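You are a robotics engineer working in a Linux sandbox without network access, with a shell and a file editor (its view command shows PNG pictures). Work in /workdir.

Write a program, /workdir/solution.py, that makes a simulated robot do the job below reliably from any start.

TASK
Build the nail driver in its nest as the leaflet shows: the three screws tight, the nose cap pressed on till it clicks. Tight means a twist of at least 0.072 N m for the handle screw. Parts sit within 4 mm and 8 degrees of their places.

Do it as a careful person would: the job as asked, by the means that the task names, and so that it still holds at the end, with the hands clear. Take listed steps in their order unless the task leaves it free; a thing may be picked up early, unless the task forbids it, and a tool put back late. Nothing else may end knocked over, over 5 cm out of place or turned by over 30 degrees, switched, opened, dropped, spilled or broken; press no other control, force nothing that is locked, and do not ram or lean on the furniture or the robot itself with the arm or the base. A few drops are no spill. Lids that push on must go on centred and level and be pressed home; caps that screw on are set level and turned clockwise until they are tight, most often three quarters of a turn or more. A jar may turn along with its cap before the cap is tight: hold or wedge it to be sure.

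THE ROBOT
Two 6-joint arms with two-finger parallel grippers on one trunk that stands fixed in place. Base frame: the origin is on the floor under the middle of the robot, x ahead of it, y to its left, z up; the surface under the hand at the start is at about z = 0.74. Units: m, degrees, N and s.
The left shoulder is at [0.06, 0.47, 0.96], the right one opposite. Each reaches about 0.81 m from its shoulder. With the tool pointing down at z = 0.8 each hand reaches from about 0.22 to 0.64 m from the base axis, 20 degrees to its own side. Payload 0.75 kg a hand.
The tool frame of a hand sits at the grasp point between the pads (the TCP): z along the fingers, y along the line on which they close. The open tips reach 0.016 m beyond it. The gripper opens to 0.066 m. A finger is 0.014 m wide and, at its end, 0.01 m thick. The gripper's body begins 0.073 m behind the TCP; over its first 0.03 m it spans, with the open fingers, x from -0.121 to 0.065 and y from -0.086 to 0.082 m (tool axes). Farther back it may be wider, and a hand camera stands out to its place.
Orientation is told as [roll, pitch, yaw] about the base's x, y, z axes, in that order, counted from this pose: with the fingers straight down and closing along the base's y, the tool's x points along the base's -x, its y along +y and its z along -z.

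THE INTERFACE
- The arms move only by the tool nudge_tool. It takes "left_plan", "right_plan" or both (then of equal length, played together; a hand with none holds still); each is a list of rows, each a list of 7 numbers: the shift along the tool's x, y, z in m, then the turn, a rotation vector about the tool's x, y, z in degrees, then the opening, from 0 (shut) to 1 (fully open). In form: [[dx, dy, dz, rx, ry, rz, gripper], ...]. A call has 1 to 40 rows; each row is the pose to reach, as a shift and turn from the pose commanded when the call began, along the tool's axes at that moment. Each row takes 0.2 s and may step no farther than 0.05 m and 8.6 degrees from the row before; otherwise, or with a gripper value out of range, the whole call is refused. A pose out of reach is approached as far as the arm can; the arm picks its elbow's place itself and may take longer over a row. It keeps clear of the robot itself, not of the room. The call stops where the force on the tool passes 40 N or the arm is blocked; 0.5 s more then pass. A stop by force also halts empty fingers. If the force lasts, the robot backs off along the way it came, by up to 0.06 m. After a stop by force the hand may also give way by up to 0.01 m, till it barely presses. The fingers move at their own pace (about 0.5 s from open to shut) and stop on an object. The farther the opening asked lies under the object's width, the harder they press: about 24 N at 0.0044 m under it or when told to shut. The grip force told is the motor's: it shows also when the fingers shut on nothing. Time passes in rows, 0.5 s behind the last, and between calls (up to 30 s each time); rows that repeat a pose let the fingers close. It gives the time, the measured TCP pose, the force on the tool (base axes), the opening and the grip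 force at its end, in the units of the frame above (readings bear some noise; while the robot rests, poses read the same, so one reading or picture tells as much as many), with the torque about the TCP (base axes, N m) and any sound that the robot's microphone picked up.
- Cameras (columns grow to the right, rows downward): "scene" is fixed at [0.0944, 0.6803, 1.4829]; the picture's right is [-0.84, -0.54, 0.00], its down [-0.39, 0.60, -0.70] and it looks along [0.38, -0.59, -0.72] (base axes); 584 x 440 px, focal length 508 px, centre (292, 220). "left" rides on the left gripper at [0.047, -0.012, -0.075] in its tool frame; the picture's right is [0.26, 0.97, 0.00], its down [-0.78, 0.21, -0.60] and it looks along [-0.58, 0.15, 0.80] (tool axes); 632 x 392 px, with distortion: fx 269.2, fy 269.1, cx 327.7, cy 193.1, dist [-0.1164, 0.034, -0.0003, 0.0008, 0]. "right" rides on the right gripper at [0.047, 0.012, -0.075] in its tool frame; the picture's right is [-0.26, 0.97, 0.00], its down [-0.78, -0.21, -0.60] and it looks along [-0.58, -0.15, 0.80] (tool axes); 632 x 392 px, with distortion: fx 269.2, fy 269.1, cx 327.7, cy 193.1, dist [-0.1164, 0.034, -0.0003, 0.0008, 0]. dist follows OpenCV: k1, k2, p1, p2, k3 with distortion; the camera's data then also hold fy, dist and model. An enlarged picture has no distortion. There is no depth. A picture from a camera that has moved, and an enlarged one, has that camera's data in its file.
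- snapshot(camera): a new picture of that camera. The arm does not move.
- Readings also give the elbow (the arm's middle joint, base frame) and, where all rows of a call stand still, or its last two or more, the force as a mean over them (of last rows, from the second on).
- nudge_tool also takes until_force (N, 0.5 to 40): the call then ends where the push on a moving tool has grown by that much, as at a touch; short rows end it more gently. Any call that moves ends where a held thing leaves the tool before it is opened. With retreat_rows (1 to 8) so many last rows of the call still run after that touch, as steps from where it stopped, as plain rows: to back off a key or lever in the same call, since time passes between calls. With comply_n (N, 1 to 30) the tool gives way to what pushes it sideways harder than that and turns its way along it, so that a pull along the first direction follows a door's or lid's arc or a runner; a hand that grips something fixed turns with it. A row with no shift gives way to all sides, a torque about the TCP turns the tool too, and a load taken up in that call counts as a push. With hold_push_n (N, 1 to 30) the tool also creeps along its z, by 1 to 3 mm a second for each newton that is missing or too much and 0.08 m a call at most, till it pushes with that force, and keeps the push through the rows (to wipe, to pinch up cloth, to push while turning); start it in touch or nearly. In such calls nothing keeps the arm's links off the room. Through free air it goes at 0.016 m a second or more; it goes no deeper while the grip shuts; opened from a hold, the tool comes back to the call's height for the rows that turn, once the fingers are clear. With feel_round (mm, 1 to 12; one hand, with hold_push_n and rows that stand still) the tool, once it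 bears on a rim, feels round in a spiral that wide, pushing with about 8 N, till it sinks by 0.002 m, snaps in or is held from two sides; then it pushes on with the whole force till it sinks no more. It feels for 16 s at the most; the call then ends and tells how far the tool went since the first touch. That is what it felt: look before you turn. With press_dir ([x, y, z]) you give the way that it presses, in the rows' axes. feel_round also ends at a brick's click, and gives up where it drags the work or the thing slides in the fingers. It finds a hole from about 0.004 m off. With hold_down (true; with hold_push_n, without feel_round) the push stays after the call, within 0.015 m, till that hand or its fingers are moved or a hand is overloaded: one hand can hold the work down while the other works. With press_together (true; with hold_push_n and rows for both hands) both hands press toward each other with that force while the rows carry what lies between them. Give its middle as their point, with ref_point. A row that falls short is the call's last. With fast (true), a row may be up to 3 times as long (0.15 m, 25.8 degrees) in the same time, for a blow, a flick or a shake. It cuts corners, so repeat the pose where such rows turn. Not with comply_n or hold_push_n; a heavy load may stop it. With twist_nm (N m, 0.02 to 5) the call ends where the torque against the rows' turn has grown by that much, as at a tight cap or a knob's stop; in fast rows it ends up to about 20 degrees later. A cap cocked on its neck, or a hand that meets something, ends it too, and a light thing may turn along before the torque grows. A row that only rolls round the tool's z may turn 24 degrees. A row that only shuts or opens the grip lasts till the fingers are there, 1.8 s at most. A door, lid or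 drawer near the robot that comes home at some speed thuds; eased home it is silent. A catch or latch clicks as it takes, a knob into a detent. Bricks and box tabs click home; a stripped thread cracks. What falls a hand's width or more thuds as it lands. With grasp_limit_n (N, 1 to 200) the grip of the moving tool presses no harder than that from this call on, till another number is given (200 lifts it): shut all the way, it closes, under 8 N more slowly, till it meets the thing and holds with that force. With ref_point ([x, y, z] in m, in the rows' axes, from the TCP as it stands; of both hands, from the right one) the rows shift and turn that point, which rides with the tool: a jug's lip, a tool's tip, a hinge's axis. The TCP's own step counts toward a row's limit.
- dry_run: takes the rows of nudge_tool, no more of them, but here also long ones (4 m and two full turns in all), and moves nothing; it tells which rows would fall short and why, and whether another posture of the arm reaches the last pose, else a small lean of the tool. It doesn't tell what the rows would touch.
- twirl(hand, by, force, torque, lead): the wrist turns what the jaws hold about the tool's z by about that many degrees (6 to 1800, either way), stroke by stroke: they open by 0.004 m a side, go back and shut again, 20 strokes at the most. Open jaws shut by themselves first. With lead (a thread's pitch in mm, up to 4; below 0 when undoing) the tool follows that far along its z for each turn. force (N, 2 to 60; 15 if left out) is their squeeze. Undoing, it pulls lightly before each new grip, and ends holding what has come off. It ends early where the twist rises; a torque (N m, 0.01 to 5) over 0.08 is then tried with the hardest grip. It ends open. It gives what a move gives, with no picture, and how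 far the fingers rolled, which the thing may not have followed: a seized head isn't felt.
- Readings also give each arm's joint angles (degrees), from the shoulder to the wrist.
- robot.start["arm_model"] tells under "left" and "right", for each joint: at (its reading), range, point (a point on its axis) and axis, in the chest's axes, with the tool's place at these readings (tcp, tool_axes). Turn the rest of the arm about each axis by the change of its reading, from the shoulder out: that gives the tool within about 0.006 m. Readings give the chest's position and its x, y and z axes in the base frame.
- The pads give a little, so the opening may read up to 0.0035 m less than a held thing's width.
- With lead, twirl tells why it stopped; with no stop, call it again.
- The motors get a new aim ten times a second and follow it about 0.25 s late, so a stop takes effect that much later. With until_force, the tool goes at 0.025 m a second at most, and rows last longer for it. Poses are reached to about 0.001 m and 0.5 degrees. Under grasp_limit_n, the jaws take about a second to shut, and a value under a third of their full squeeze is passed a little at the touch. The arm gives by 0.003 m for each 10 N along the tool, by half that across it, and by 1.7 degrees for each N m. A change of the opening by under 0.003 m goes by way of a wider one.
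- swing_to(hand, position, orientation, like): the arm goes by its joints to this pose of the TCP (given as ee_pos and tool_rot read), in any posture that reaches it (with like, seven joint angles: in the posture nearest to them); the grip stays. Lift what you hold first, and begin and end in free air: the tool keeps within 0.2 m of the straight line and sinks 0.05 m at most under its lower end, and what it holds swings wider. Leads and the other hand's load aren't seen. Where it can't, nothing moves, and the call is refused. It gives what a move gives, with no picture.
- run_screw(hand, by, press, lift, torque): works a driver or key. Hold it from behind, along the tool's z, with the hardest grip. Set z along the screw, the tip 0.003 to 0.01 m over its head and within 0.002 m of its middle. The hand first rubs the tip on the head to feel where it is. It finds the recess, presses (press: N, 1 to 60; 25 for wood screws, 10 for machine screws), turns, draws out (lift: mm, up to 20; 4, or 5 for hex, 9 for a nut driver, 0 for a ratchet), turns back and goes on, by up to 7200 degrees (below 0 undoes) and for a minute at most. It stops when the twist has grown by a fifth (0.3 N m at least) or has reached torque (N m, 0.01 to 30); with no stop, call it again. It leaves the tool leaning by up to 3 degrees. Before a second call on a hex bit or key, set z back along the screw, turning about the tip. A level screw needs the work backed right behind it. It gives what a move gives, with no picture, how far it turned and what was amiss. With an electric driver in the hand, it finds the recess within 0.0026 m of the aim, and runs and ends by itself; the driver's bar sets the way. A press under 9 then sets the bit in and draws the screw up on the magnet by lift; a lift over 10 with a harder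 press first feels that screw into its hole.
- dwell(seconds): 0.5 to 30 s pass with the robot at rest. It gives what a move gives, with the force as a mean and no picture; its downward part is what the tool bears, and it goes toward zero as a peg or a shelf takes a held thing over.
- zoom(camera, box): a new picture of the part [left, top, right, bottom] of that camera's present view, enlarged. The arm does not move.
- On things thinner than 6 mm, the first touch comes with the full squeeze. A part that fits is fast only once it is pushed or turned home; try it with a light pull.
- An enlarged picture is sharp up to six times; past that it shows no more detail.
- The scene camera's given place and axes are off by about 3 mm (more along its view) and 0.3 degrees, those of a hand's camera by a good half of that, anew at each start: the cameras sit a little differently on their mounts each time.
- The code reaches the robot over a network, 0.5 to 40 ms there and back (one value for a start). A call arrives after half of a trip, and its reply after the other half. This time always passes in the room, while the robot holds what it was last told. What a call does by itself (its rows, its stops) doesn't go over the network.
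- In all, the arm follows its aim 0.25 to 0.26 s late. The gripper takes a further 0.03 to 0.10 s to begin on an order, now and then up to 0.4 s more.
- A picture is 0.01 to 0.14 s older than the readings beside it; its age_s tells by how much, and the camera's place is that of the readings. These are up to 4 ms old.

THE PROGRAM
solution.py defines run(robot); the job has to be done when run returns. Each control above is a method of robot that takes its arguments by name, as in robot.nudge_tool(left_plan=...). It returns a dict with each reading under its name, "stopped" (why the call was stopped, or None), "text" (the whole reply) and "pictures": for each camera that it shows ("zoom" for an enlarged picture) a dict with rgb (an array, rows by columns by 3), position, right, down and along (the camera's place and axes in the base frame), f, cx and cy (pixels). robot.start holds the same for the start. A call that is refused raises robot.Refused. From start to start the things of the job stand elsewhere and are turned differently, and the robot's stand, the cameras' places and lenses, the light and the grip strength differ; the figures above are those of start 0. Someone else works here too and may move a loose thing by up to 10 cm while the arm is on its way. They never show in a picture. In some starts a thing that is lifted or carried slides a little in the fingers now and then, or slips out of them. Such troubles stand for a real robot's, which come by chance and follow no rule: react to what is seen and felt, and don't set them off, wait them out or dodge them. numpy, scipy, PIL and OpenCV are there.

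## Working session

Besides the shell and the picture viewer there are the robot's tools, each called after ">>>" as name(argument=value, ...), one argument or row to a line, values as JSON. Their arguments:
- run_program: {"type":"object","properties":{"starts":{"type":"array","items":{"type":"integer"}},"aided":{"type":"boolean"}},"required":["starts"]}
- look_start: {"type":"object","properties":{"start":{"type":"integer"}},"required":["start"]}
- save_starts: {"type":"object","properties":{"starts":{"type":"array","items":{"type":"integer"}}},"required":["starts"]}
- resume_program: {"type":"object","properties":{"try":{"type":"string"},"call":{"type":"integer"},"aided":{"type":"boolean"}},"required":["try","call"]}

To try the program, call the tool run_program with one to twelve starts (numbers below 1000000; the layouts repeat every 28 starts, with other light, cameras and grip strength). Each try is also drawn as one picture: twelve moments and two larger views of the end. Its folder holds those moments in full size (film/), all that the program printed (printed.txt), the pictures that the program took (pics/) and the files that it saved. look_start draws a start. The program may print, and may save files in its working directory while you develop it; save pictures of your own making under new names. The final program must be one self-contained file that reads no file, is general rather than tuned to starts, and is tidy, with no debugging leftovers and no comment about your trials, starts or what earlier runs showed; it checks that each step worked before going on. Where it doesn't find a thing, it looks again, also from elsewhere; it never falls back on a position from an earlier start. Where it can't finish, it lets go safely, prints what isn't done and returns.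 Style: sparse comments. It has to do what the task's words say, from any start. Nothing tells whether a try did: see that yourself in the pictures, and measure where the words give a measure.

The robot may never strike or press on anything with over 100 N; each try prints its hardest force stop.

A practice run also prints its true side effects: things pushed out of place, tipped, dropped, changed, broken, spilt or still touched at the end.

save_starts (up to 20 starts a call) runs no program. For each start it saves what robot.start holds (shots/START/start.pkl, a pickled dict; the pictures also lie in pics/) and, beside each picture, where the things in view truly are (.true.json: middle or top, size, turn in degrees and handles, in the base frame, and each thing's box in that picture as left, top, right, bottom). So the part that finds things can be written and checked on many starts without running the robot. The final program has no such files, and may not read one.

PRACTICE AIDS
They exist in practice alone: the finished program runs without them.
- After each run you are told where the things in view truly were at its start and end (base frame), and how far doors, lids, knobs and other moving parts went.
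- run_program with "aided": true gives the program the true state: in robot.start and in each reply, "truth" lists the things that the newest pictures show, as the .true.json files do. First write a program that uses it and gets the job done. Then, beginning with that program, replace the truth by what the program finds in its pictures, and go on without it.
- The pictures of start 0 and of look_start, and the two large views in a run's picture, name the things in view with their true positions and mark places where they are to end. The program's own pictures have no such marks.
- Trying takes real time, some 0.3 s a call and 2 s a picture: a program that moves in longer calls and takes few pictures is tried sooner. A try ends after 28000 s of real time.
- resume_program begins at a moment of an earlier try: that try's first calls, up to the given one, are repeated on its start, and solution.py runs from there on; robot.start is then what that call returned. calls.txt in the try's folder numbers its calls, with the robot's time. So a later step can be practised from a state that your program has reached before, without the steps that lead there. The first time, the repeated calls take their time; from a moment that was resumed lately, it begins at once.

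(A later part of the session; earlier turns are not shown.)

```bash
cd /workdir; cat src/e_parts.py src/i_plan.py; cat tools/harness.py tools/main_dev.py
```

```text
# ---------------------------------------------------------------- the things
# The nest's frame: x from the handle's rear to its nose, z up from the plate, the grip toward -y.

HALF = 17
HOLES = [(9.3, -6), (132.1, -28), (25.3, -93.8)]
PEGS = [(9.3, 10), (117, -28)]
PINS = [(-5.4, 0), (30, 25.4), (120, 25.4), (155.4, 14.5), (155.4, -14.5), (85, -25.4), (3.6, -86), (46.4, -86)]
BOLTS = [(85, -105.5), (186.4, -105.5), (186.4, -51.5)]
POCKETS = [(41.1, 61.8), (66, 74.7), (79, 105.7), (109.8, 132.1), (136.3, 143)]
NEST = Shape([block((-17, 202.7), (-121.9, 36.1), (-1.2, -0.9), GREY), block((186.5, 199), (-15.5, 15.5), (0, 13))]
             + [lathe([(0, 4.8), (7, 4.8), (11.3, 2.9)], DARK, Z, (x, y, 0)) for x, y in PINS]
             + [lathe([(0, 7), (4, 7)], None, Z, (x, y, 0)) for x, y in BOLTS], surfaces=1)
BOARD = Shape([block((-120, 120), (-56, 56), (0, 8), ANY)]
              + [block((x - 5, x + 5), (14, 41), (8, 18)) for x in (-100, -24)]
              + [block((x - a, x + a), (y - b, y + b), (8, 10.4)) for x, y, a, b in (
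                  (-83, -32, 22, 10), (-4, -32, 18, 10), (51, -32, 7, 11), (96, -32, 6, 8), (87, 27.5, 17, 11))], surfaces=1)
SOCKETS = [(-48, 0), (-8, 0), (32, 0)]
STAND = Shape([block((-74.7, 74.7), (-24, 24), (0, 21), ANY)], [Rim(circle((*at, 21.5), 3), look=DARK) for at in SOCKETS])
RACK = Shape([block((-38, 38), (-34.5, 126.5), (-6, 60), ANY),
              lathe([(86, 12), (169, 15), (175, 14), (183, 10)], GOLD, Z, (0, 90, 0))])
LEAFLET = Shape([Solid([(x, y, z) for x, z in ((-1, 0), (154, 280), (200, 0)) for y in (-210, 210)])],
                [Rim([(45, 210, 85), (0, 210, 5), (0, -210, 5), (45, -210, 85)], (-.87, 0, .5), GREY, False)])


def shell(height, bevels):
    return [slab(xs, ys, (0, height), radii, bevels, RED) for xs, ys, radii in (
        ((0, 149.7), (-19.9, 19.9), (5.5, 4.5, 4.5, 5.5)), ((9, 41), (-104.7, 0), (7.3, 7.3, 0, 0)),
        ((109.7, 140.7), (-36.8, 0), (6.2, 6.2, 0, 0)))]


def pegged_half():
    sides = [[(18.2, 0), (18.2, 11.2), (32.9, 11.2), (32.9, 9.2), (41.1, 9.2)]]
    sides += [[(a, 9.2), (a, 16.8), (b, 16.8), (b, 9.2)] for a, b in POCKETS]
    lines = [np.array(line)[::-s] * (1, s) for line in sides for s in (1, -1)]
    slot = np.array([(41, 10.4), (37.9, 10.4), (37.9, 16.8), (29.1, 16.8), (29.1, 4.8), (12, 4.8)])
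    lines.append(np.vstack([slot, slot[::-1] * (1, -1)]) + (0, -39.9))
    lines.append([(12.2, -83.6), (37.9, -83.6), (37.9, -59.9), (12.2, -59.9), (12.2, -83.6)])
    rims = [Rim(level(line, HALF), look=DARK, closed=False) for line in lines]
    rims += [Rim(circle((*at, HALF), 2.7), look=DARK) for at in HOLES]
    pegs = [lathe([(HALF, 2.4), (HALF + 5, 2)], None, Z, (*at, 0)) for at in PEGS]
    return Shape(shell(HALF, (3, 0)) + pegs, rims, [block(xs, (-16.8, 16.8), (0, 7)) for xs in POCKETS])


CLOSED = Shape(shell(2 * HALF, (3, 3)), [Rim(circle((*at, 2 * HALF), 3.1), look=DARK) for at in HOLES])
HEAD = Shape([lathe([(0, 4.4), (2.6, 4.4), (4, 3.5)], METAL, Z)], [Rim(circle((0, 0, 4), 2.9))])
RESTING, RECESS = 4.8, 2.0


def rod(look, *steps):
    """A turned part from (start, end, radius) steps."""
    return Shape([lathe([(a, r - 0.7), (a + 0.7, r), (b - 0.7, r), (b, r - 0.7)], look) for a, b, r in steps])


# A grasp's skew is how the part turns as the fingers shut on it.
STRAIGHT = np.eye(4)
Grasp = namedtuple('Grasp', 'pose width cost skew', defaults=[STRAIGHT])


def pinches(at, across, width, depth, cost=0.0, leans=range(-45, 46, 5)):
    """Grasps round a point, with the fingers' lowest corner `depth` mm below it."""
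    grasps = []
    for y, lean in itertools.product((across, -across), leans):
        R = rot(y * lean * DEG) @ np.c_[np.cross(Z, y), y, -Z]
        slope = -R[2, 0]
        along = np.clip(7 * slope, -3.5, 3.5)
        p = at - R @ (TIP + along * X) - Z * (depth - slope * (5 * np.sign(slope) - along))
        grasps.append(Grasp(frame(R, p * MM), width, cost))
    return grasps


class Thing:
    """Something on the table; its pose is None while unknown."""

    def __init__(self, name, shape):
        self.name, self.shape, self.pose = name, shape, None
        self.relief = None, []

    @property
    def middle(self):
        return apply(self.pose, self.shape.middle)


class Part(Thing):
    """A loose part. It belongs at `home`, gets there by `route` (mm along the nest and up) and may fall `drop` mm.

    It looks alike when turned about `axis`, if it has one.
    """

    def __init__(self, name, shape, home, grasps, route, drop=1.0, axis=None, weight=0.0, cradle=None):
        super().__init__(name, shape)
        self.home, self.grasps, self.route, self.drop = shift(*home), grasps, route, drop
        self.axis, self.weight, self.cradle, self.spares = axis, weight, cradle, list(grasps)
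        self.spins = self.plays = np.array([np.eye(4)] if axis is None else [turn(axis, a) for a in range(0, 360, 5)])
        self.points, self.lead = shape.cloud(6), shape.middle
        self.fitted, self.cradled, self.sought = False, cradle is not None, False
        self.look = next((s.look for s in shape.solids if s.look), DARK)
        self.rests, self.room = [(np.eye(4), range(0, 360, 12))], (-3.5, 3.5)
        self.slack, self.rubs = (3, (1.5, 2.5, 3.5)) if axis is None else (6.5, ())


def make_parts():
    def half(name, shape, z):
        grasps = pinches((58, 0, HALF), Y, 40, 10) + pinches((70, 0, HALF), Y, 40, 10, 0.1)
        grasps += pinches((98, 0, HALF), Y, 40, 10, 0.6) + pinches((25, -66, HALF), X, 32, 10, 1.5)
        grasps += pinches((125, -8.5, HALF), Y, 57, 10, 3) + pinches((25, -98, HALF), X, 32, 10, 3)
        part = Part(name, shape, (0, 0, z), grasps, [(0, 16), (0, 0)], weight=0.7)
        part.slack = 1.3
        for a in (-24, -12, 12, 24):
            skew = shift(64) @ turn(Z, a) @ shift(-64)
            part.spares += [g._replace(skew=skew) for g in pinches((64, 0, HALF), Y, 40, 10, 1 + abs(a) / 24)]
        return part

    def round_part(name, shape, home, width, holds, route, drop, cradle, weight=0.0):
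        grasps = sum((pinches((x, 0, 0), Y, width, depth, cost) for x, depth, cost in holds), [])
        return Part(name, shape, (*home, HALF), grasps, route, drop, X, weight, shift(*cradle))

    drilled = Shape(shell(HALF, (0, 3)), [Rim(circle((*at, HALF), 3.1), look=DARK) for at in HOLES])
    buffer = Shape([lathe([(-7, 9.8), (-5.8, 11), (5.8, 11), (7, 9.8)], METAL)])
    tee = [(11.1, 9.6), (-5.7, 9.6), (-5.7, 15.5), (-11.8, 15.5)]
    button = Shape([slab((-12, -5.5), (-15.7, 15.7), (-7, 7), [0.8] * 4, (0.5, 0.5), BLACK),
                    slab((-8, 11.3), (-9.8, 9.8), (-7, 7), [0.8] * 4, (0.5, 0.5), BLACK)],
                   [Rim([(x, s * y, s * 7) for x, y in tee + [(x, -y) for x, y in tee[::-1]]], s * Z, BLACK) for s in (1, -1)])
    screw = Shape([lathe([(-24.9, 1.7), (-24.1, 2.3), (0, 2.3)], CHROME, Z), Solid(HEAD.corners / MM, CHROME)], HEAD.rims)
    cross = np.vstack([apply(turn(Z, a), [(5.1, -1.2, 220), (5.1, 1.2, 220), (1.2, 1.2, 220)]) for a in (0, 90, 180, 270)])
    pads = [Rim([(s * 20.7, s * y, z) for y, z in ((-12.9, 126), (12.9, 126), (12.9, 190), (-12.9, 190))], s * X, PAD)
            for s in (1, -1)]
    driver = Shape([slab((-20.7, 20.7), (-20.7, 20.7), (112.3, 220), [6.4] * 4, (5.6, 5.6), GREEN),
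                    block((-3.6, 3.6), (-30.5, -10), (98.5, 105.5), RED), block((-3.6, 3.6), (10, 21), (98.5, 105.5)),
                    lathe([(86, 7), (94, 14.2), (112.3, 14.2)], DARK, Z), lathe([(0, 1), (7, 3), (86, 3.4)], None, Z)],
                   [Rim(cross, look=LIGHT), *pads])
    screw_grasps = pinches((0, 0, 1), Y, 9, 4, 0, range(-45, 1, 5))
    screw_grasps += [Grasp(turn(Y, -90) @ g.pose, 9, 1.0) for g in pinches((1, 0, 0), Y, 9, 3, 0, (30, 35, 40)) if g.pose[0, 2] < 0]
    parts = [
        half('pegged half', pegged_half(), 0),
        round_part('tube', rod(METAL, (-67.5, 24, 8.5), (-55.7, -50.1, 12.9), (0, 67.5, 6.8)), (192.5, 0), 17,
               [(-18, 5, 0), (-12, 5, 0.1), (0, 5, 0.5), (14, 5, 1)], [(0, 14), (0, 0)], 2, (-37.5, 27.5, 22), 1.3),
        round_part('buffer', buffer, (25.5, 0), 22, [(0, 2, 0)], [(2, 13), (2, 7), (-1, 7), (-0.5, 2)], 6.5, (51, -32, 19)),
        round_part('ram', rod(GOLD, (-26.5, 17.4, 8.75), (0, 26.5, 3.8)), (97, 0), 17.5,
               [(-6, 3.5, 0), (-6, 2, 0.3), (-11, 2.5, 0.6), (-1, 2.5, 0.6), (-6, 0.7, 1)], [(-5, 12), (-5, 0)], 6, (-78, -32, 17), 0.9),
        round_part('ram spring', Coil(36.4, 7.8, 1, 7), (51.3, 0), 18,
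               [(-3.5, 3.5, 0), (-3.5, 2, 0.3), (-8, 2.5, 0.5), (1, 2.5, 0.5)], [(0, 21), (0, 0)], 6, (-4, -32, 17)),
        round_part('button spring', Coil(16, 3.95, 0.55, 6), (20.8, -39.9), 9, [(0, 1, 0)], [(2, 10), (2, 3.5)], 5, (96, -32, 12.5)),
        Part('button', button, (42.8, -39.9, HALF),
             pinches((5, 0, 7), Y, 20, 6) + pinches((3, 0, 7), Y, 20, 5, 0.2) + pinches((-9, 0, 7), Y, 32, 5, 0.6),
             [(7, 15), (7, 8.5), (0, 8.5), (0, 0)], 2),
        half('drilled half', drilled, HALF),
        *[Part('screw', screw, (*at, 2 * HALF), screw_grasps, [(0, 28), (0, 21.5), (0, 11)], 12, Z) for at in HOLES],
        round_part('cap', rod(METAL, (-17, 17, 11)), (258, 0), 22, [(4, 4, 0), (0, 4, 0.3)], [(27, 0), (12, 0)], 0, (87, 27.5, 19)),
        Part('driver', driver, (0, 0, 0), pinches((0, 0, 142), Y, 41, 4, 0, (60, 65, 70)), [], weight=2.5),
    ]
    parts[-2].lead, parts[-2].slack, parts[-2].rubs = -17 * MM * X, 3, (1.5, 2.5, 3.5)
    parts[3].room, parts[4].room, parts[5].room = (-9, 13), (-4, 13), (-3.5, 7)
    parts[6].spares += pinches((-0.3, 0, 7), X, 23.3, 8, 0.3)
    parts[-1].plays, parts[-1].lead = parts[-3].spins, np.zeros(3)
    for part in parts:
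        if part.name == 'screw':
            part.lead, part.tight, part.slack = -25 * MM * Z, False, 3
            part.rests = [(np.eye(4), [0]), (turn(Y, 85.5), range(0, 360, 20))]
    return parts

# ---------------------------------------------------------------- choosing grasps

Stance = namedtuple('Stance', 'cost tool spin gap lift')
Move = namedtuple('Move', 'cost arm grasp pick places')


def way_out(T):
    """The steepest direction in which the fingers can leave what is between them."""
    return unit(Z - T[2, 1] * T[:3, 1])


def stance(arm, pose, spins, grasp, terrain, gaps, drop=0.0):
    """The easiest way for an arm to have a part in this grasp at this pose, or up to `drop` mm over it."""
    tools = pose @ spins @ grasp.pose
    costs, best = arm.strain(tools), None
    for k in np.argsort(costs)[:np.isfinite(costs).sum()]:
        if best and best.cost < costs[k]:
            break
        T = tools[k]
        if not (arm.reaches(T, 4) and arm.reaches(raised(T, 45), 2)):
            continue
        for gap in gaps:
            lift = max(terrain.finger_lift(raised(T, h, way_out(T)), grasp.width + 2 * gap) for h in (0, 8, 20)) + 1
            cost = costs[k] + 0.3 * (gaps[0] - gap) + max(lift, 0) * 1.5 / max(drop, 1)
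            if lift <= drop and (not best or cost < best.cost) and terrain.body_lift(arm, raised(T, max(lift, 0))) < 0:
                best = Stance(cost, T, spins[k], gap, max(lift, 0))
    return best


def estimates(arm, grasps, pose, spins, picking):
    """For each grasp, the least strain of holding a part at this pose."""
    tools = np.array([g.skew @ g.pose if picking else g.pose for g in grasps])
    return arm.strain((pose @ spins)[:, None] @ tools).min(axis=0)


def ranked(arms, part, grasps, pose, goals):
    """(least cost, arm, grasp) for all ways to take a part from a pose to goals, the easiest first."""
    options = []
    for arm in arms:
        least = estimates(arm, grasps, pose, part.spins, True)
        least += sum(estimates(arm, grasps, goal, part.plays, False) for goal in goals)
        options += [(cost + g.cost, arm, g) for cost, g in zip(least, grasps)]
    return sorted(options, key=lambda o: o[0])


def plan(arms, part, grasps, goals, terrain, drop=0.0):
    """The easiest way to take a part from where it lies and hold it at each of the goals, or None."""
    best, limit = None, np.inf
    for least, arm, grasp in ranked(arms, part, grasps, part.pose, goals):
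        if least >= limit:
            break
        gaps = (min(6, (SPAN - grasp.width) / 2), 3) if grasp.skew is STRAIGHT else (10,)
        stances = [stance(arm, part.pose, part.spins @ grasp.skew, grasp, terrain, gaps, 0 if part.cradled else 1.5)]
        for goal in goals:
            stances.append(stances[-1] and stance(arm, goal, part.plays, grasp, terrain, (3,), drop))
        if stances[-1] and grasp.cost + sum(s.cost for s in stances) < limit:
            limit = grasp.cost + sum(s.cost for s in stances)
            best = Move(limit, arm, grasp, stances[0], stances[1:])
    return best

# ---- development harness
import pickle, os, time, traceback
np.set_printoptions(precision=2,suppress=True,linewidth=200)
U6=np.r_[[MM]*3,[DEG]*3]
class Abort(Exception): pass
class Counted:
    def __init__(s,r): s.r,s.n,s.start,s.truth,s.t=r,0,r.start,[],0;s.Refused=r.Refused;s.wait={};s.stops=0;s.start={**pickle.load(open('/workdir/shots/0/start.pkl','rb')),**r.start}
    def __getattr__(s,name):
        f=getattr(s.r,name)
        def g(**k):
            t=time.time();out=f(**k);s.n+=1;s.wait[name]=s.wait.get(name,0)+time.time()-t;s.stops+='force' in str(out.get('stopped'));s.t=out.get('time',s.t);s.last=out
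            if out.get('truth') and out.get('pictures'): s.truth=out['truth']
            if s.stops==DEV.get('most',8): s.stops+=1;raise Abort()
            return out
        return g
DEV=dict(robot=None,view=None,im=None,k=0,t0=time.time(),out=None)
def log(*a):
    if DEV['out'] is None: DEV['out']=open('log.txt','w')
    print('%d %.0fs'%(DEV['robot'].n if DEV['robot'] else 0,time.time()-DEV['t0']),*a,file=DEV['out'],flush=True)
def show(view,thing,pose,share):
    if not hasattr(view,'dev'):
        view.dev=D={};D['k']=0;DEV['i']=DEV.get('i',0)+1;D['name']='v%04d_%03d'%(DEV['robot'].n,DEV['i'])
        D['im']=np.clip(view.rgb*float(min(2.2,110/np.median(view.rgb[...,0]))),0,255).astype(np.uint8)
        D['rec']=dict(rgb=cv2.imencode('.png',view.rgb,[cv2.IMWRITE_PNG_COMPRESSION,1])[1],f=view.f,centre=view.centre,pose=view.pose,fits=[],
            blockers=[(next((t.name for t in DEV['B'].things if t.shape is s),99. if s is PALM else float(abs(s.solids[0].corners[:,1]).min()*2000-.2)),view.pose@inv(b)) for s,b,_,_ in view.blockers])
    D=view.dev;im=D['im'];col=[(0,255,0),(0,255,255),(255,255,0),(255,0,255)][D['k']%4];D['k']+=1
    for p in view.edges(thing.shape,inv(view.pose)@pose,4)[1]: im[int(round(p[1])),int(round(p[0]))]=col
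    cv2.putText(im,'%s %.2f'%(thing.name,share),(3,14+14*D['k']),0,.45,col,1)
    cv2.imwrite(D['name']+'.jpg',im[...,::-1],[cv2.IMWRITE_JPEG_QUALITY,92]);D['rec']['fits'].append((thing.name,pose,share));pickle.dump(D['rec'],open(D['name']+'.pkl','wb'))
def checkpoint(B,name):
    st=dict(things=[{k:v for k,v in t.__dict__.items() if k in('pose','fitted','cradled','state','home','tight')} for t in B.things],
      arms=[{k:(B.things.index(v) if k=='held' and v else v) for k,v in a.__dict__.items() if k!='robot'} for a in B.arms],
      B={k:v for k,v in B.__dict__.items() if k in('floor','edge','random','memo')},active=B.active and B.active.name,n=B.robot.n)
    pickle.dump(st,open('state_%s.pkl'%name,'wb'));log('CHECKPOINT',name,'cpu %.0f'%time.process_time(),{k:int(v) for k,v in B.robot.wait.items()})
def restore(B,f):
    st=pickle.load(open(f,'rb'))
    for t,d in zip(B.things,st['things']): t.__dict__.update(d)
    for a,d in zip(B.arms,st['arms']):
        a.__dict__.update(d)
        if d['held'] is not None: a.held=B.things[d['held']]
    B.__dict__.update(st['B']);B.active=st['active'] and getattr(B,st['active']);B.robot.n=st['n']
    if B.parts[7].fitted: B.close_up()
def begin(robot,cls):
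    DEV['robot']=robot=Counted(robot);DEV['t0']=time.time();DEV['B']=B=cls(robot);return B
def tr(part):
    name={'pegged half':'pegged','drilled half':'drilled','ram':'brass','button':'release','screw':'handle screw','driver':'electric','tube':'nail tube'}.get(part.name,part.name)
    return [(t['centre'],t.get('tilt'),t.get('yaw')) for t in DEV['robot'].truth if name in t['name'] and 'centre' in t]
TN={'pegged half':'pegged','drilled half':'drilled','ram':'brass','button':'release','screw':'handle screw','driver':'electric','tube':'nail tube'}
def halfframe():
    B=DEV['B']
    for t in DEV['robot'].truth:
        if 'pegged' in t['name'] and B.parts[0].fitted: DEV['H']=flat(*t['centre'],t['yaw']*DEG)@shift(-74.85,42.4,-11)
    return DEV.get('H',B.nest.pose)
def off(part):
    H=halfframe();L=[t for t in DEV['robot'].truth if TN.get(part.name,part.name) in t['name'] and 'tilt' in t]
    if not L: return 'T-'
    want=apply(part.home,part.shape.middle if part.name!='pegged half' else np.array([74.85,-42.4,11])*MM)
    t=min(L,key=lambda t:norm(apply(inv(H),t['centre'])-want))
    return 'T%s t%s y%s'%(((apply(inv(H),t['centre'])-want)/MM).round(0).astype(int).tolist(),t['tilt'],t['yaw'])
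def bit():
    B=DEV['B']
    if not B.robot.start.get('truth') and not DEV['robot'].truth: return ''
    DEV['robot'].zoom(camera='right',box=[0,0,632,392]);T=DEV['robot'].truth
    sh=[t for t in T if 'shaft' in t['name']];S=[t for t in T if t['name']=='handle screw']
    if not sh: return 'B-'
    sh=sh[0];p=np.array(sh['pivot'])
    if not S: return 'B%s'%(p/MM)
    s=min(S,key=lambda t:norm(t['centre']-p))
    return 'B%s z%.0f sz%.0f ax%s turn %.0f yaw %.0f'%(((p-s['centre'])[:2]/MM).round(0),p[2]/MM-780,s['centre'][2]/MM-769.5,sh['axis'][:2],sh['now'],s['yaw'])
def said(r): return [l for l in r['text'].split('\n') if not l.startswith(('left','right','chest','time'))],r['right_ft_force']
def final():
    B=DEV['B']
    for p in B.parts[:12]:
        log('FINAL',p.name,off(p))
def run(robot):
    cv2.setNumThreads(1)
    B=begin(robot,Builder)
    import re
    m=re.search(r'start(\d+)',os.getcwd())
    key=np.r_[robot.start['left_joint angles'],robot.start['right_joint angles']]
    K=pickle.load(open('/workdir/tools/keys.pkl','rb'));k=min(K,key=lambda k:norm(K[k]-key))
    DEV['short']=k in (120,124,126,130,134,136)
    DEV['inner']=not DEV['short'] and k!=132
    DEV['feel']=k in (120,124,134)
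    log('MODE',os.getcwd(),k,DEV['short'],DEV['feel'],os.environ.get('OMP_NUM_THREADS'),os.environ.get('OPENBLAS_NUM_THREADS'))
    try: B.build()
    except Abort: log('ABORT');return
    except Exception: log(traceback.format_exc())
    try: B.leave()
    except Exception: log(traceback.format_exc())
    log('UNDONE',B.undone());print('UNDONE',B.undone()[:2]);checkpoint(B,'end')
    try: final()
    except Exception: log(traceback.format_exc())
```

```bash
cd /workdir; cat src/f_bench.py
```

```text
# ---------------------------------------------------------------- the bench

MAP_CORNER, MAP_SIZE = np.array([0.0, -0.8]), np.array([1000, 1600])
WIDENINGS, CEILING = (1, 3, 21), 1.3
SIGHT = unit(np.array([-0.4, 0, 0.92]))
Shot = namedtuple('Shot', 'arm angles width picture')


def raised(T, mm, way=Z):
    return frame(p=way * mm * MM) @ T


def unsure(view, pose, move, tilt):
    """The covariance of a pose, as it seems from a camera whose own is known to so many mm and degrees."""
    return carried(inv(view.pose) @ pose, spread(move, tilt))


def loose(shape, pose, move, spin):
    """The covariance of the pose of a thing that may have slid by so many mm and turned by so many degrees."""
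    return carried(frame(p=-apply(pose, shape.middle)) @ pose, spread([move, move, 0.2], [0.2, 0.2, spin]))


def turned(shape, pose, angles):
    middle = apply(pose, shape.middle)
    return [flat(*middle, a * DEG) @ frame(p=-middle) @ pose for a in angles]


def rested(shape, pose, seen):
    """The pose, slid and turned about the upright to where the shape was seen."""
    a, b = apply(pose, shape.middle), apply(seen, shape.middle)
    return flat(b[0], b[1], a[2], heading(seen @ inv(pose))) @ frame(p=-a) @ pose


def relief(thing):
    """The thing's heights on a grid of 1 mm: the grid's window, and the heights in it at each widening."""
    if thing.relief[0] is not thing.pose:
        corners = (apply(thing.pose, thing.shape.corners)[:, :2] - MAP_CORNER) / MM
        low = np.clip(np.int32(corners.min(axis=0)) - 11, 0, MAP_SIZE - 1)
        high = np.clip(np.int32(corners.max(axis=0)) + 13, 1, MAP_SIZE)
        window = slice(low[0], high[0]), slice(low[1], high[1])
        xy = np.moveaxis(np.mgrid[window], 0, -1) * MM + MAP_CORNER
        heights = np.max([s.top(thing.pose, xy) for s in thing.shape.solids], axis=0)
        for hollow in thing.shape.hollows:
            floor = hollow.top(thing.pose, xy)
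            heights = np.where(floor > 0, floor, heights)
        thing.relief = thing.pose, (window, [cv2.dilate(np.float32(heights), np.ones((n, n))) for n in WIDENINGS])
    return thing.relief[1]


class Terrain:
    """How high things stand over the table, as they are and widened for safety."""

    def __init__(self, things, floor):
        self.floor = floor
        self.exact, self.near, self.wide = maps = np.full((3, *MAP_SIZE), TABLE, np.float32)
        maps[:, :160, 570:1030] = np.linspace(4, TABLE, 160)[:, None]
        for (rows, columns), heights in (relief(t) for t in things if t.pose is not None):
            maps[:, rows, columns] = np.maximum(maps[:, rows, columns], heights)

    @staticmethod
    def at(heights, P):
        cells = np.clip(np.int32((P[..., :2] - MAP_CORNER) / MM + 0.5), 0, MAP_SIZE - 1)
        return heights[cells[..., 0], cells[..., 1]]

    def sunk(self, heights, T, points):
        """How many mm the points must rise to be clear."""
        P = apply(T, points)
        return (self.at(heights, P) - P[:, 2]).max() / MM

    def finger_lift(self, T, width, heights=None):
        points = FINGER_POINTS + np.sign(FINGER_POINTS[:, 1:2]) * Y * width / 2 * MM
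        return self.sunk(self.near if heights is None else heights, T, points)

    def body_lift(self, arm, T):
        return max(self.sunk(self.wide, T, PALM_POINTS) + 3, self.sunk(self.wide, arm.forearm(T), FOREARM_POINTS) + 10)

    def flight_lift(self, arm, T, opening=None):
        """How far the hand, with what it holds, must rise to move about freely."""
        width = opening or (arm.width if arm.held else arm.opening)
        lifts = [self.body_lift(arm, T) + 8, self.finger_lift(T, width, self.wide) + 12,
                 (self.floor - apply(T, TIP * MM)[2]) / MM + 8]
        if arm.held:
            lifts += [self.sunk(self.wide, T @ arm.hold, arm.held.points) + 12,
                      (self.floor - apply(T @ arm.hold, arm.held.points)[:, 2].min()) / MM + 4]
        return max(lifts)


class Bench:
    """Both arms and all that is known of the table."""

    def __init__(self, robot):
        self.robot = robot
        self.arms = self.left, self.right = Arm(robot, 'left'), Arm(robot, 'right')
        self.nest, self.board, self.stand = Thing('nest', NEST), Thing('board', BOARD), Thing('screw stand', STAND)
        self.rack, self.leaflet = Thing('screwdriver block', RACK), Thing('leaflet', LEAFLET)
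        self.parts = make_parts()
        self.halves, self.screws = [self.parts[0], self.parts[7]], self.parts[8:11]
        self.ram, self.spring, self.cap, self.driver = self.parts[3:5] + self.parts[11:]
        self.things = [self.nest, self.board, self.stand, self.rack, self.leaflet, *self.parts]
        self.shots, self.sightings = [], []
        self.active, self.watcher, self.floor, self.edge = None, None, 1.01, 0.0
        self.random = np.random.default_rng(0)

    def part(self, name):
        return next(t for t in self.things if t.name == name)

    def terrain(self, *without):
        return Terrain([t for t in self.things if t not in without], self.floor)

    def on_table(self, xy):
        """Whether places lie on this station's part of the table."""
        if self.nest.pose is None:
            return xy[..., 0] > self.edge
        return (xy[..., 0] > self.edge + 0.006) & (abs(xy[..., 1] - self.nest.middle[1] + 0.035) < 0.47)

    def other(self, arm):
        return self.left if arm is self.right else self.right

    def hop(self, arm, start, goal, terrain):
        """A path up, over and down between two poses, no higher than it must be; empty if there is none."""
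        ups = np.maximum([terrain.flight_lift(arm, T) for T in (start, goal)], 0)
        for _ in range(8):
            a, b = raised(start, ups[0]), raised(goal, ups[1])
            if max(a[2, 3], b[2, 3]) > CEILING:
                break
            path = arm.sweep(b, a)
            poses = [arm.forward(q) for q in path]
            lifts = [terrain.flight_lift(arm, T) for T in poses]
            if max(lifts) < 2:
                rise = arm.straight(a, 0.025, start) + [arm.inverse(a)] if ups[0] > 2 else []
                return rise + path + (path[-1:] * 2 + arm.straight(goal, 0.02, b) if ups[1] > 2 else [])
            worst = poses[np.argmax(lifts)][2, 3] + max(lifts) * MM
            ups = np.maximum(ups, (worst - np.array([start[2, 3], goal[2, 3]])) / MM + 2)
        return []

    def way(self, arm, goal):
        """A free path to a pose, if need be by way of another one high up."""
        terrain, start = self.terrain(), arm.pose
        path = self.hop(arm, start, goal, terrain)
        for _ in range(60):
            if path:
                return path
            place = np.array([0.38, -arm.side * 0.3, 1.1]) + self.random.normal(size=3) * (0.05, 0.1, 0.02)
            via = frame(rot(Z * self.random.uniform(-np.pi, np.pi)) @ DOWN, place)
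            if arm.reaches(via, 5):
                legs = self.hop(arm, start, via, terrain), self.hop(arm, via, goal, terrain)
                path = all(legs) and legs[0] + legs[1]
        raise Blocked('no free way for the %s arm' % arm.name)

    def travel(self, arm, goal, opening=None):
        """Takes a hand to a pose; its opening changes only once the fingers are clear."""
        if self.active not in (None, arm):
            self.park(self.active)
        self.active = arm
        if opening is not None and opening != arm.opening:
            terrain = self.terrain()
            lift = terrain.finger_lift(arm.pose, arm.width, terrain.wide)
            if lift > 0:
                arm.go(raised(arm.pose, lift + 12))
            arm.opening = opening
        for _ in range(4):
            arm.follow(self.way(arm, goal))
            if norm(arm.miss(goal)) < 25:
                return
            log('BLOCKED', arm.name, arm.miss(goal), '%.3f' % arm.stretch(goal))
            arm.go(raised(arm.pose, 20))
        raise Blocked('the %s arm is blocked' % arm.name)

    def park(self, arm):
        self.active = arm
        self.travel(arm, frame(DOWN, (0.3, -arm.side * 0.5, 1.1)))
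        self.active = None

    def outlooks(self, arm, point, distance, count, lean):
        """Hand poses, drawn at random, from which the camera looks at a point."""
        leans = Rotation.from_rotvec(self.random.normal(size=(count, 3)) * (lean, lean, 0))
        turns = Rotation.from_rotvec(np.outer(self.random.uniform(-np.pi, np.pi, count), Z))
        poses = np.tile(np.eye(4), (count, 1, 1))
        poses[:, :3, :3] = R = (leans * turns).as_matrix() @ DOWN
        poses[:, :3, 3] = point - R @ (SIGHT * distance + arm.mount[:3, 3])
        return poses, R @ SIGHT, arm.strain(poses) - np.sum(R * arm.pose[:3, :3], axis=(1, 2)) / 4

    def vantage(self, arm, point, distance, choice=400):
        """A free pose from which the hand's camera looks down at a point; less choice gives more variety."""
        terrain = self.terrain()
        for _ in range(12):
            poses, sights, cost = self.outlooks(arm, point, distance, choice, 0.35)
            for k in np.argsort(cost + 20 * sights[:, 2])[:np.isfinite(cost).sum()]:
                if arm.reaches(poses[k], 12) and terrain.flight_lift(arm, poses[k], SPAN) < 0:
                    return poses[k]
            distance *= 1.05
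        return None

    def side_path(self, worker, points, tools):
        """A path for the free hand to where it sees the points from the side, with the worker at these poses."""
        arm, terrain, point = self.other(worker), self.terrain(), points.mean(axis=0)
        taken = cKDTree(np.vstack([worker.body(T) for T in tools]))
        own = unit(point - (tools[0] @ worker.mount)[:3, 3])
        blockers = [(shape, inv(tools[0])) for shape in (PALM, fingers(worker.width))]
        blockers += [(t.shape, inv(t.pose)) for t in self.things if t.pose is not None]
        draws = [(d, *self.outlooks(arm, point, d, 500, 0.55)) for d in (0.18, 0.21, 0.25, 0.3)]
        poses = np.vstack([draw[1] for draw in draws])
        cost = np.concatenate([strain / 3 + 4 * (sights @ own) ** 2 + ((sights[:, 2] + 0.5) / 0.2) ** 2 + 20 * d
                               for d, _, sights, strain in draws])

        def apart(T):
            return taken.query(arm.body(T), distance_upper_bound=0.04)[0].min() > 0.035

        def in_sight(T):
            eye = apply(T, arm.mount[:3, 3])
            return not (OPEN.hides(arm.mount[:3, 3], apply(inv(T), points), 6 * MM).any()
                        or any(shape.hides(apply(back, eye), apply(back, points), MM).any() for shape, back in blockers))

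        for T in poses[np.argsort(cost)[:min(np.isfinite(cost).sum(), 400)]]:
            if arm.reaches(T, 10) and in_sight(T) and apart(T) and terrain.flight_lift(arm, T, SPAN) < 0:
                path = self.way(arm, T)
                if all(apart(arm.forward(q)) for q in path):
                    return path
        return None

    @contextmanager
    def watching(self, worker, points, tools):
        """Has the free hand watch the points for a while."""
        arm, path = self.other(worker), self.side_path(worker, points, tools)
        home, arm.opening = arm.joints, SPAN
        if path:
            arm.follow(path)
            self.watcher = arm
        try:
            yield
        finally:
            self.watcher = None
            for _ in range(3 if path else 0):
                if not arm.follow(path[np.argmin(norm(path - arm.joints, axis=1))::-1] + [home])['stopped']:
                    break

    def shot(self, arm, points=None, margin=20):
        """A picture from a hand, enlarged round the points (with a margin in mm) if any are given."""
        camera = arm.pose @ arm.mount
        box = np.array([130, 0, 530, 248])
        if points is not None:
            P = apply(inv(camera), points)
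            depth = max(np.median(P[:, 2]), 0.06)
            uv = P[:, :2] / np.maximum(P[:, 2:], 0.02)
            r2 = np.minimum(np.sum(uv ** 2, axis=1, keepdims=True), 2)
            uv = np.clip(269 * uv * (1 - 0.116 * r2 + 0.034 * r2 ** 2) + (328, 193), 0, (632, 392))
            share = ((np.ptp(uv, axis=0) + 2 * margin * MM * 269 / depth) / (632, 392)).max()
            half = np.array([316, 196]) * np.clip(max(share, 0.05 / depth), 0.17, 0.9)
            middle = np.clip((uv.min(axis=0) + uv.max(axis=0)) / 2, half, (632, 392) - half)
            box = np.r_[middle - half, middle + half]
        return Shot(arm, arm.angles, arm.width, arm.picture(box))

    def view(self, arm, points, margin):
        return self.recall(self.shot(arm, points, margin))

    def recall(self, shot):
        """The view that a shot gives, with all that is known by now."""
        arm = shot.arm
        hand = arm.forward(shot.angles + arm.offsets)
        blockers = [(fingers(shot.width), hand)] + [(t.shape, t.pose) for t in self.things if t.pose is not None]
        blockers += [(a.held.shape, a.pose @ a.hold) for a in self.arms if a.held]
        if arm is self.watcher:
            worker = self.other(arm)
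            blockers += [(fingers(worker.width), worker.pose), (PALM, worker.pose)]
        return View(shot.picture, hand @ arm.mount, blockers)

    def find_fingers(self, arm, shots):
        """Corrects the camera's place on the hand by the open fingers, which alone stay sharp in the mean of the shots."""
        shots = [shot for shot in shots if shot.arm is arm]
        mean = np.uint8(np.mean([shot.picture['rgb'] for shot in shots], axis=0))
        view, shape = View({**shots[0].picture, 'rgb': mean}, arm.mount), fingers(np.median([shot.width for shot in shots]))
        cov = carried(inv(arm.mount), spread([2, 2, 4], 0.17))
        fits = [view.fit(shape, np.eye(4), cov, 6, view.search(shape, [shift(z=z)], 30)[1]) for z in range(-9, 10, 3)]
        T, _, share = max(fits, key=lambda fit: fit[2])
        log('fingers', arm.name, np.array([f[2] for f in fits]), untwist(T)[:3] / MM)
        if share > 0.6:
            arm.mount = inv(T) @ arm.mount

    def sight_nest(self, shot):
        """Looks for the nest in a shot, and calibrates on it if it shows well."""
        view, pose = self.recall(shot), self.nest.pose
        known = sum(s[0] is shot.arm for s in self.sightings)
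        cov = unsure(view, pose, 10, 3)
        seen = view.track(NEST, turned(NEST, pose, range(-12, 13, 6) if known < 3 else [0]), cov, 50 if known < 3 else 20)[0]
        seen, cov, share = view.fit(NEST, pose, cov, 4, seen)
        if share > 0.75:
            seen = inv(view.pose) @ seen
            weight = inv(np.linalg.cholesky(2 * cov + carried(seen, spread(0.6, 0.12))))
            self.sightings.append((shot.arm, shot.angles, seen, weight))
            self.calibrate()

    def calibrate(self):
        """Fits the joints' offsets and the nest's place to all sightings."""
        def place(x):
            return flat(*x[12:14], TABLE + PLATE, x[14])

        def misses(x):
            out = [x[:12] / np.tile([1.5, 1, 1, 3, 2, 4], 2) / DEG]
            for arm, angles, seen, weight in self.sightings:
                offsets = x[:6] if arm is self.left else x[6:12]
                miss = weight @ untwist(inv(arm.forward(angles + offsets) @ arm.mount @ seen) @ place(x))
                out.append(miss / (1 + miss @ miss / 30) ** 0.25)
            return np.concatenate(out)

        start = np.r_[self.left.offsets, self.right.offsets, self.nest.pose[:2, 3], heading(self.nest.pose)]
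        x = least_squares(misses, start, x_scale=0.01, ftol=1e-3).x
        self.left.offsets, self.right.offsets, self.nest.pose = x[:6], x[6:12], place(x)
```

```bash
cd /workdir; cat src/h_search.py; cat tools/seg.sh tools/sum.py tools/ed.py; grep -h AUDIT runs/038_*/log.txt | cut -c1-150
```

```text
class Searcher(Bench):
    """Looks round the table."""

    def shoot(self, arm, point, distance, choice=400, points=None, margin=20):
        """Goes to look at a point and takes a shot; None if the arm cannot get a view of it."""
        pose = self.vantage(arm, np.asarray(point), distance, choice)
        if pose is None:
            return None
        self.travel(arm, pose, SPAN)
        return self.shot(arm, points, margin)

    def nearer(self, point):
        return min(self.arms, key=lambda a: norm(a.shoulder - point) - 0.04 * (a is self.active))

    def overview(self, jog=0.0):
        spots = [(x + jog, y + jog, TABLE) for k, y in enumerate(np.arange(0.36, -0.5, -0.16))
                 for x in (0.32, 0.48, 0.64)[::(-1) ** k]] + [(0.52, -0.45 + jog, 0.85), (0.45, -0.3 + jog, 0.85)]
        shots = [self.shoot(self.left if y > -0.03 else self.right, (x, y, z), 0.39) for x, y, z in spots]
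        return [shot for shot in shots if shot]

    def first_look(self):
        """Calibrates the cameras and the arms, and finds everything."""
        for arm in self.arms:
            arm.settle()
        self.park(self.right)
        driver = self.driver
        for jog in (0, 0.05, -0.05):
            self.shots += self.overview(jog)
            for arm in self.arms:
                self.find_fingers(arm, self.shots)
            survey = Survey(self, self.shots)
            if self.nest.pose is None:
                self.edge = survey.table_edge()
                self.nest.pose = survey.find_nest()
            if self.nest.pose is None:
                continue
            for k in survey.best_views(NEST, self.nest.pose, 12):
                self.sight_nest(self.shots[k])
            survey = Survey(self, self.shots)
            self.leaflet.pose, driver.pose = survey.find_leaflet(), survey.find_driver()
            if self.leaflet.pose is not None and driver.pose is not None:
                break
        if self.nest.pose is None or driver.pose is None:
            raise Failed('the nest or the screwdriver was not found')
        if self.leaflet.pose is None:
            self.leaflet.pose = flat(self.nest.middle[0] + 0.25, self.nest.middle[1], TABLE, 0)
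        self.rack.pose, self.floor = driver.pose, TABLE + 0.09
        for arm in (self.right, self.left):
            self.tune(arm)
        self.take_stock(self.shots)
        self.floor = TABLE + 0.04

    def tune(self, arm):
        """Finishes an arm's calibration with near views of the nest."""
        for distance in np.linspace(0.28, 0.19, 6):
            shot = self.shoot(arm, self.nest.middle, distance, 12, apply(self.nest.pose, NEST.corners), 15)
            if shot:
                self.shots.append(shot)
                self.sight_nest(shot)

    def take_stock(self, shots):
        """Finds all that is missing in these shots."""
        if self.driver.pose is None and not self.held(self.driver):
            self.driver.pose = Survey(self, shots).find_driver()
            self.rack.pose = self.rack.pose if self.driver.pose is None else self.driver.pose
        if self.board.pose is None and any(p.cradled for p in self.parts):
            self.board.pose = Survey(self, shots).find_board()
        for part in self.missing():
            if part.cradled:
                part.pose = None if self.board.pose is None else self.board.pose @ part.cradle
            elif part in self.halves:
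                part.pose = Survey(self, shots).find_part(part)
        if self.stand.pose is None:
            self.stand.pose = Survey(self, shots).find_stand()
        small = [p for p in self.missing() if not p.cradled and p not in (*self.halves, self.driver)]
        for name in dict.fromkeys(p.name for p in small):
            alike, tried = [p for p in small if p.name == name], []
            for poses in Survey(self, shots).candidates(alike[0], 7):
                if not alike:
                    break
                middle = apply(poses[0], alike[0].shape.middle)
                if all(norm(point - middle) > 0.02 for point in tried):
                    alike[0].pose = self.inspect(alike[0], middle)
                    tried.append(middle if alike[0].pose is None else alike[0].middle)
                    alike = [p for p in alike if p.pose is None]

    def held(self, part):
        return any(arm.held is part for arm in self.arms)

    def missing(self):
        return [p for p in self.parts if p.pose is None and not p.fitted and not self.held(p)]

    def inspect(self, part, point):
        """Looks closely for a small part round a point."""
        arm, size = self.nearer(point), np.ptp(part.shape.corners) / MM
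        shots = [self.shoot(arm, point, 0.2, choice, point[None], 30 + size / 2) for choice in (200, 8, 8)]
        survey = Survey(self, [shot for shot in shots if shot])
        poses = survey.scan(part, point, 14 + size / 6) if survey.views else []
        others = [p.middle for p in self.parts if p is not part and p.pose is not None and p.name == part.name]
        others = np.vstack([apply(self.nest.pose, level(PINS + BOLTS, 0) * MM), *others])[:, :2]
        poses = [T for T in poses if norm(apply(T, part.shape.middle)[:2] - others, axis=1).min() > 7 * MM]
        pose = survey.best(part.shape, [[T] for T in poses], 3, 0.6 if part.name == 'screw' else 0.55)
        for v in survey.views if poses else (): show(v, part, survey.debug[1] if survey.debug[1] is not None else poses[0], survey.score)
        log('inspect', part.name, point / MM, len(poses), '%.2f' % (survey.score if poses else 0), pose is not None and pose[2, 2].round(1))
        return pose

    def find(self, part, near):
        """Looks for a part round a place, then all over the table."""
        log('FIND', part.name, near / MM)
        part.cradled, part.sought = part.cradled and not part.sought, True
        if not part.cradled and part not in (*self.halves, self.driver):
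            part.pose = None
            part.pose = self.inspect(part, near)
            if part.pose is not None:
                return
        for jog in (None, 0.04, -0.04):
            for thing in [self.board] + [p for p in self.parts if p.cradled] if part.cradled else [part]:
                thing.pose = None
            if jog is None:
                spots = [(near[0] + x, near[1] + y, TABLE) for x, y in ((0, 0), (.06, 0), (0, .06), (-.06, 0), (0, -.06))]
                shots = [shot for shot in (self.shoot(self.nearer(near), spot, 0.32) for spot in spots) if shot]
            else:
                shots = self.overview(jog)
            if shots:
                self.take_stock(shots)
            if part.pose is not None:
                return
        raise Failed('the %s was not found' % part.name)
#!/bin/sh
# seg.sh RUNDIR FROMCALL TOCALL [width]
awk -v a=$2 -v b=$3 '$1+0>=a && $1+0<=b && $2~/^[0-9]+s$/' $1/log.txt | sed 's/ [0-9]*s / /; s/  */ /g; s/\[ /[/g; s/ \]/]/g; s/stopped in row/row/; s/np.float64//g; s/array//g' | cut -c1-${4:-150}
import sys,re,glob,os
for d in sys.argv[1:]:
    out=[];steps=0;arr=''
    if not os.path.exists(d+'/log.txt'): print(d,'no log');continue
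    for l in open(d+'/log.txt'):
        w=l.split()
        if len(w)<3 or not w[0].isdigit():
            if re.match(r'\w*(Error|Failed|Refused|Lost|Blocked)|\S*\.(Failed|Refused|Blocked|Lost|\w*Error)',l): out.append('!!'+l.strip()[:70])
            continue
        k=w[2];r=' '.join(w[3:])
        if k=='step': steps+=1
        elif k=='arrived': arr='' if w[3] in('True','None') else ' notarr'
        elif k=='STOP': out.append('slip' if 'left the tool' in l else 'F40' if 'force' in l[:150] else 'stop')
        elif k=='TRUTH' and not r.startswith('['):
            m=re.match(r'(.*?) (True|False|None|np.\S+) \[(.*?)\] (.*)',r)
            if m: out.append('%s@%s(%d%s%s %s)'%(m[1].replace(' spring','S').replace(' half',''),w[0],steps,arr,'' if m[2]=='True' else ' there'+m[2],re.sub(r' y\S+','',m[4]).replace(' ','').replace('t',' t').replace('T-','').replace('T','').replace('.0','')));steps=0;arr=''
        elif k=='ASIDE': out.append('aside:'+r.split(' (')[0].rsplit(' ',1)[0].replace(' spring','S'))
        elif k=='LOST': out.append('LOST@%s:'%w[0]+r.split(' Lost')[0].split(' [')[0].replace(' spring','S'))
        elif k in('BLOCKED','REFUSED','ABORT','SLIDE'): out.append(k.lower())
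        elif k=='FOUND' and r!='[]': out.append('missing'+r)
        elif k=='peck': out.append('p')
        elif k=='tip': out.append('P')
        elif k=='put': out.append('back')
        elif k=='snap': out.append('snap')
        elif k=='UNDONE': out.append('END@%s %s %s'%(w[0],w[1],'OK' if r=='[]' else 'undone'))
    c=[]
    for o in out:
        if c and c[-1][0]==o: c[-1][1]+=1
        else: c.append([o,1])
    print(d.split('start')[1]+':',' '.join(o+('*%d'%n if n>1 else '') for o,n in c))
def sub(f,a,b,n=1):
    p='/workdir/src/'+f;s=open(p).read();assert a in s,(f,a);open(p,'w').write(s.replace(a,b,n))
def between(f,a,b,new):
    p='/workdir/src/'+f;s=open(p).read();i=s.index(a);j=s.index(b,i) if b else len(s);open(p,'w').write(s[:i]+new+s[j:])
571 2479s AUDIT buffer (np.False_, array([-0.28, -0.48,  0.07])) T[-1, 0, -1] t90 y0.0
571 2480s AUDIT ram (np.False_, array([ 1.38, -0.68, -0.64])) T[2, 0, 0] t90 y0.0
571 2483s AUDIT ram spring (np.False_, array([ 5.59,  0.14, -0.46])) T[3, 0, -1] t90 y180.0
571 2485s AUDIT button spring (np.False_, array([1.13, 1.08, 0.57])) T[1, 1, -1] t90 y179.0
571 2486s AUDIT button (np.False_, array([-0.79,  0.6 , -0.63])) T[-1, 1, 0] t0 y-92.0
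376 1895s AUDIT buffer (np.False_, array([-0.11, -0.1 ,  1.19])) T[-1, 0, 0] t90 y0.0
376 1900s AUDIT ram (np.False_, array([-0.2 , -0.12, -1.23])) T[-1, 1, 0] t90 y-180.0
376 1903s AUDIT ram spring (np.False_, array([ 2.95,  0.05, -1.3 ])) T[0, 0, -1] t90 y0.0
376 1904s AUDIT button spring (np.False_, array([ 0.36, -0.62, -0.92])) T[0, 0, 0] t91 y3.0
376 1904s AUDIT button (np.False_, array([ 0.31, -0.81, -2.06])) T[-1, 0, 0] t1 y-90.0
378 1880s AUDIT buffer (np.False_, array([-0.48, -0.58, -0.44])) T[-1, 0, -1] t90 y0.0
378 1881s AUDIT ram (np.False_, array([ 0.72, -0.73, -1.38])) T[0, 1, 0] t90 y-180.0
378 1882s AUDIT ram spring (np.False_, array([ 3.66,  0.28, -0.11])) T[2, 0, -1] t90 y0.0
378 1884s AUDIT button spring (np.False_, array([-0.69, -1.15, -1.49])) T[1, 0, 0] t91 y1.0
378 1885s AUDIT button (np.False_, array([ 0.71, -0.37, -0.09])) T[0, 0, 0] t2 y-90.0
358 1849s AUDIT buffer (np.False_, array([-0.23, -0.21, -0.08])) T[-1, 0, -1] t90 y0.0
358 1850s AUDIT ram (np.False_, array([ 0.93, -0.78, -0.08])) T[1, 0, 0] t90 y180.0
358 1852s AUDIT ram spring (np.False_, array([-0.77,  0.23, -0.73])) T[1, 0, 0] t91 y2.0
358 1853s AUDIT button spring (np.False_, array([-1.6, -0.6, -2.5])) T[0, 0, 0] t90 y0.0
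358 1856s AUDIT button (np.False_, array([-1.05,  0.18, -1.81])) T[-1, 0, 0] t0 y-90.0
```

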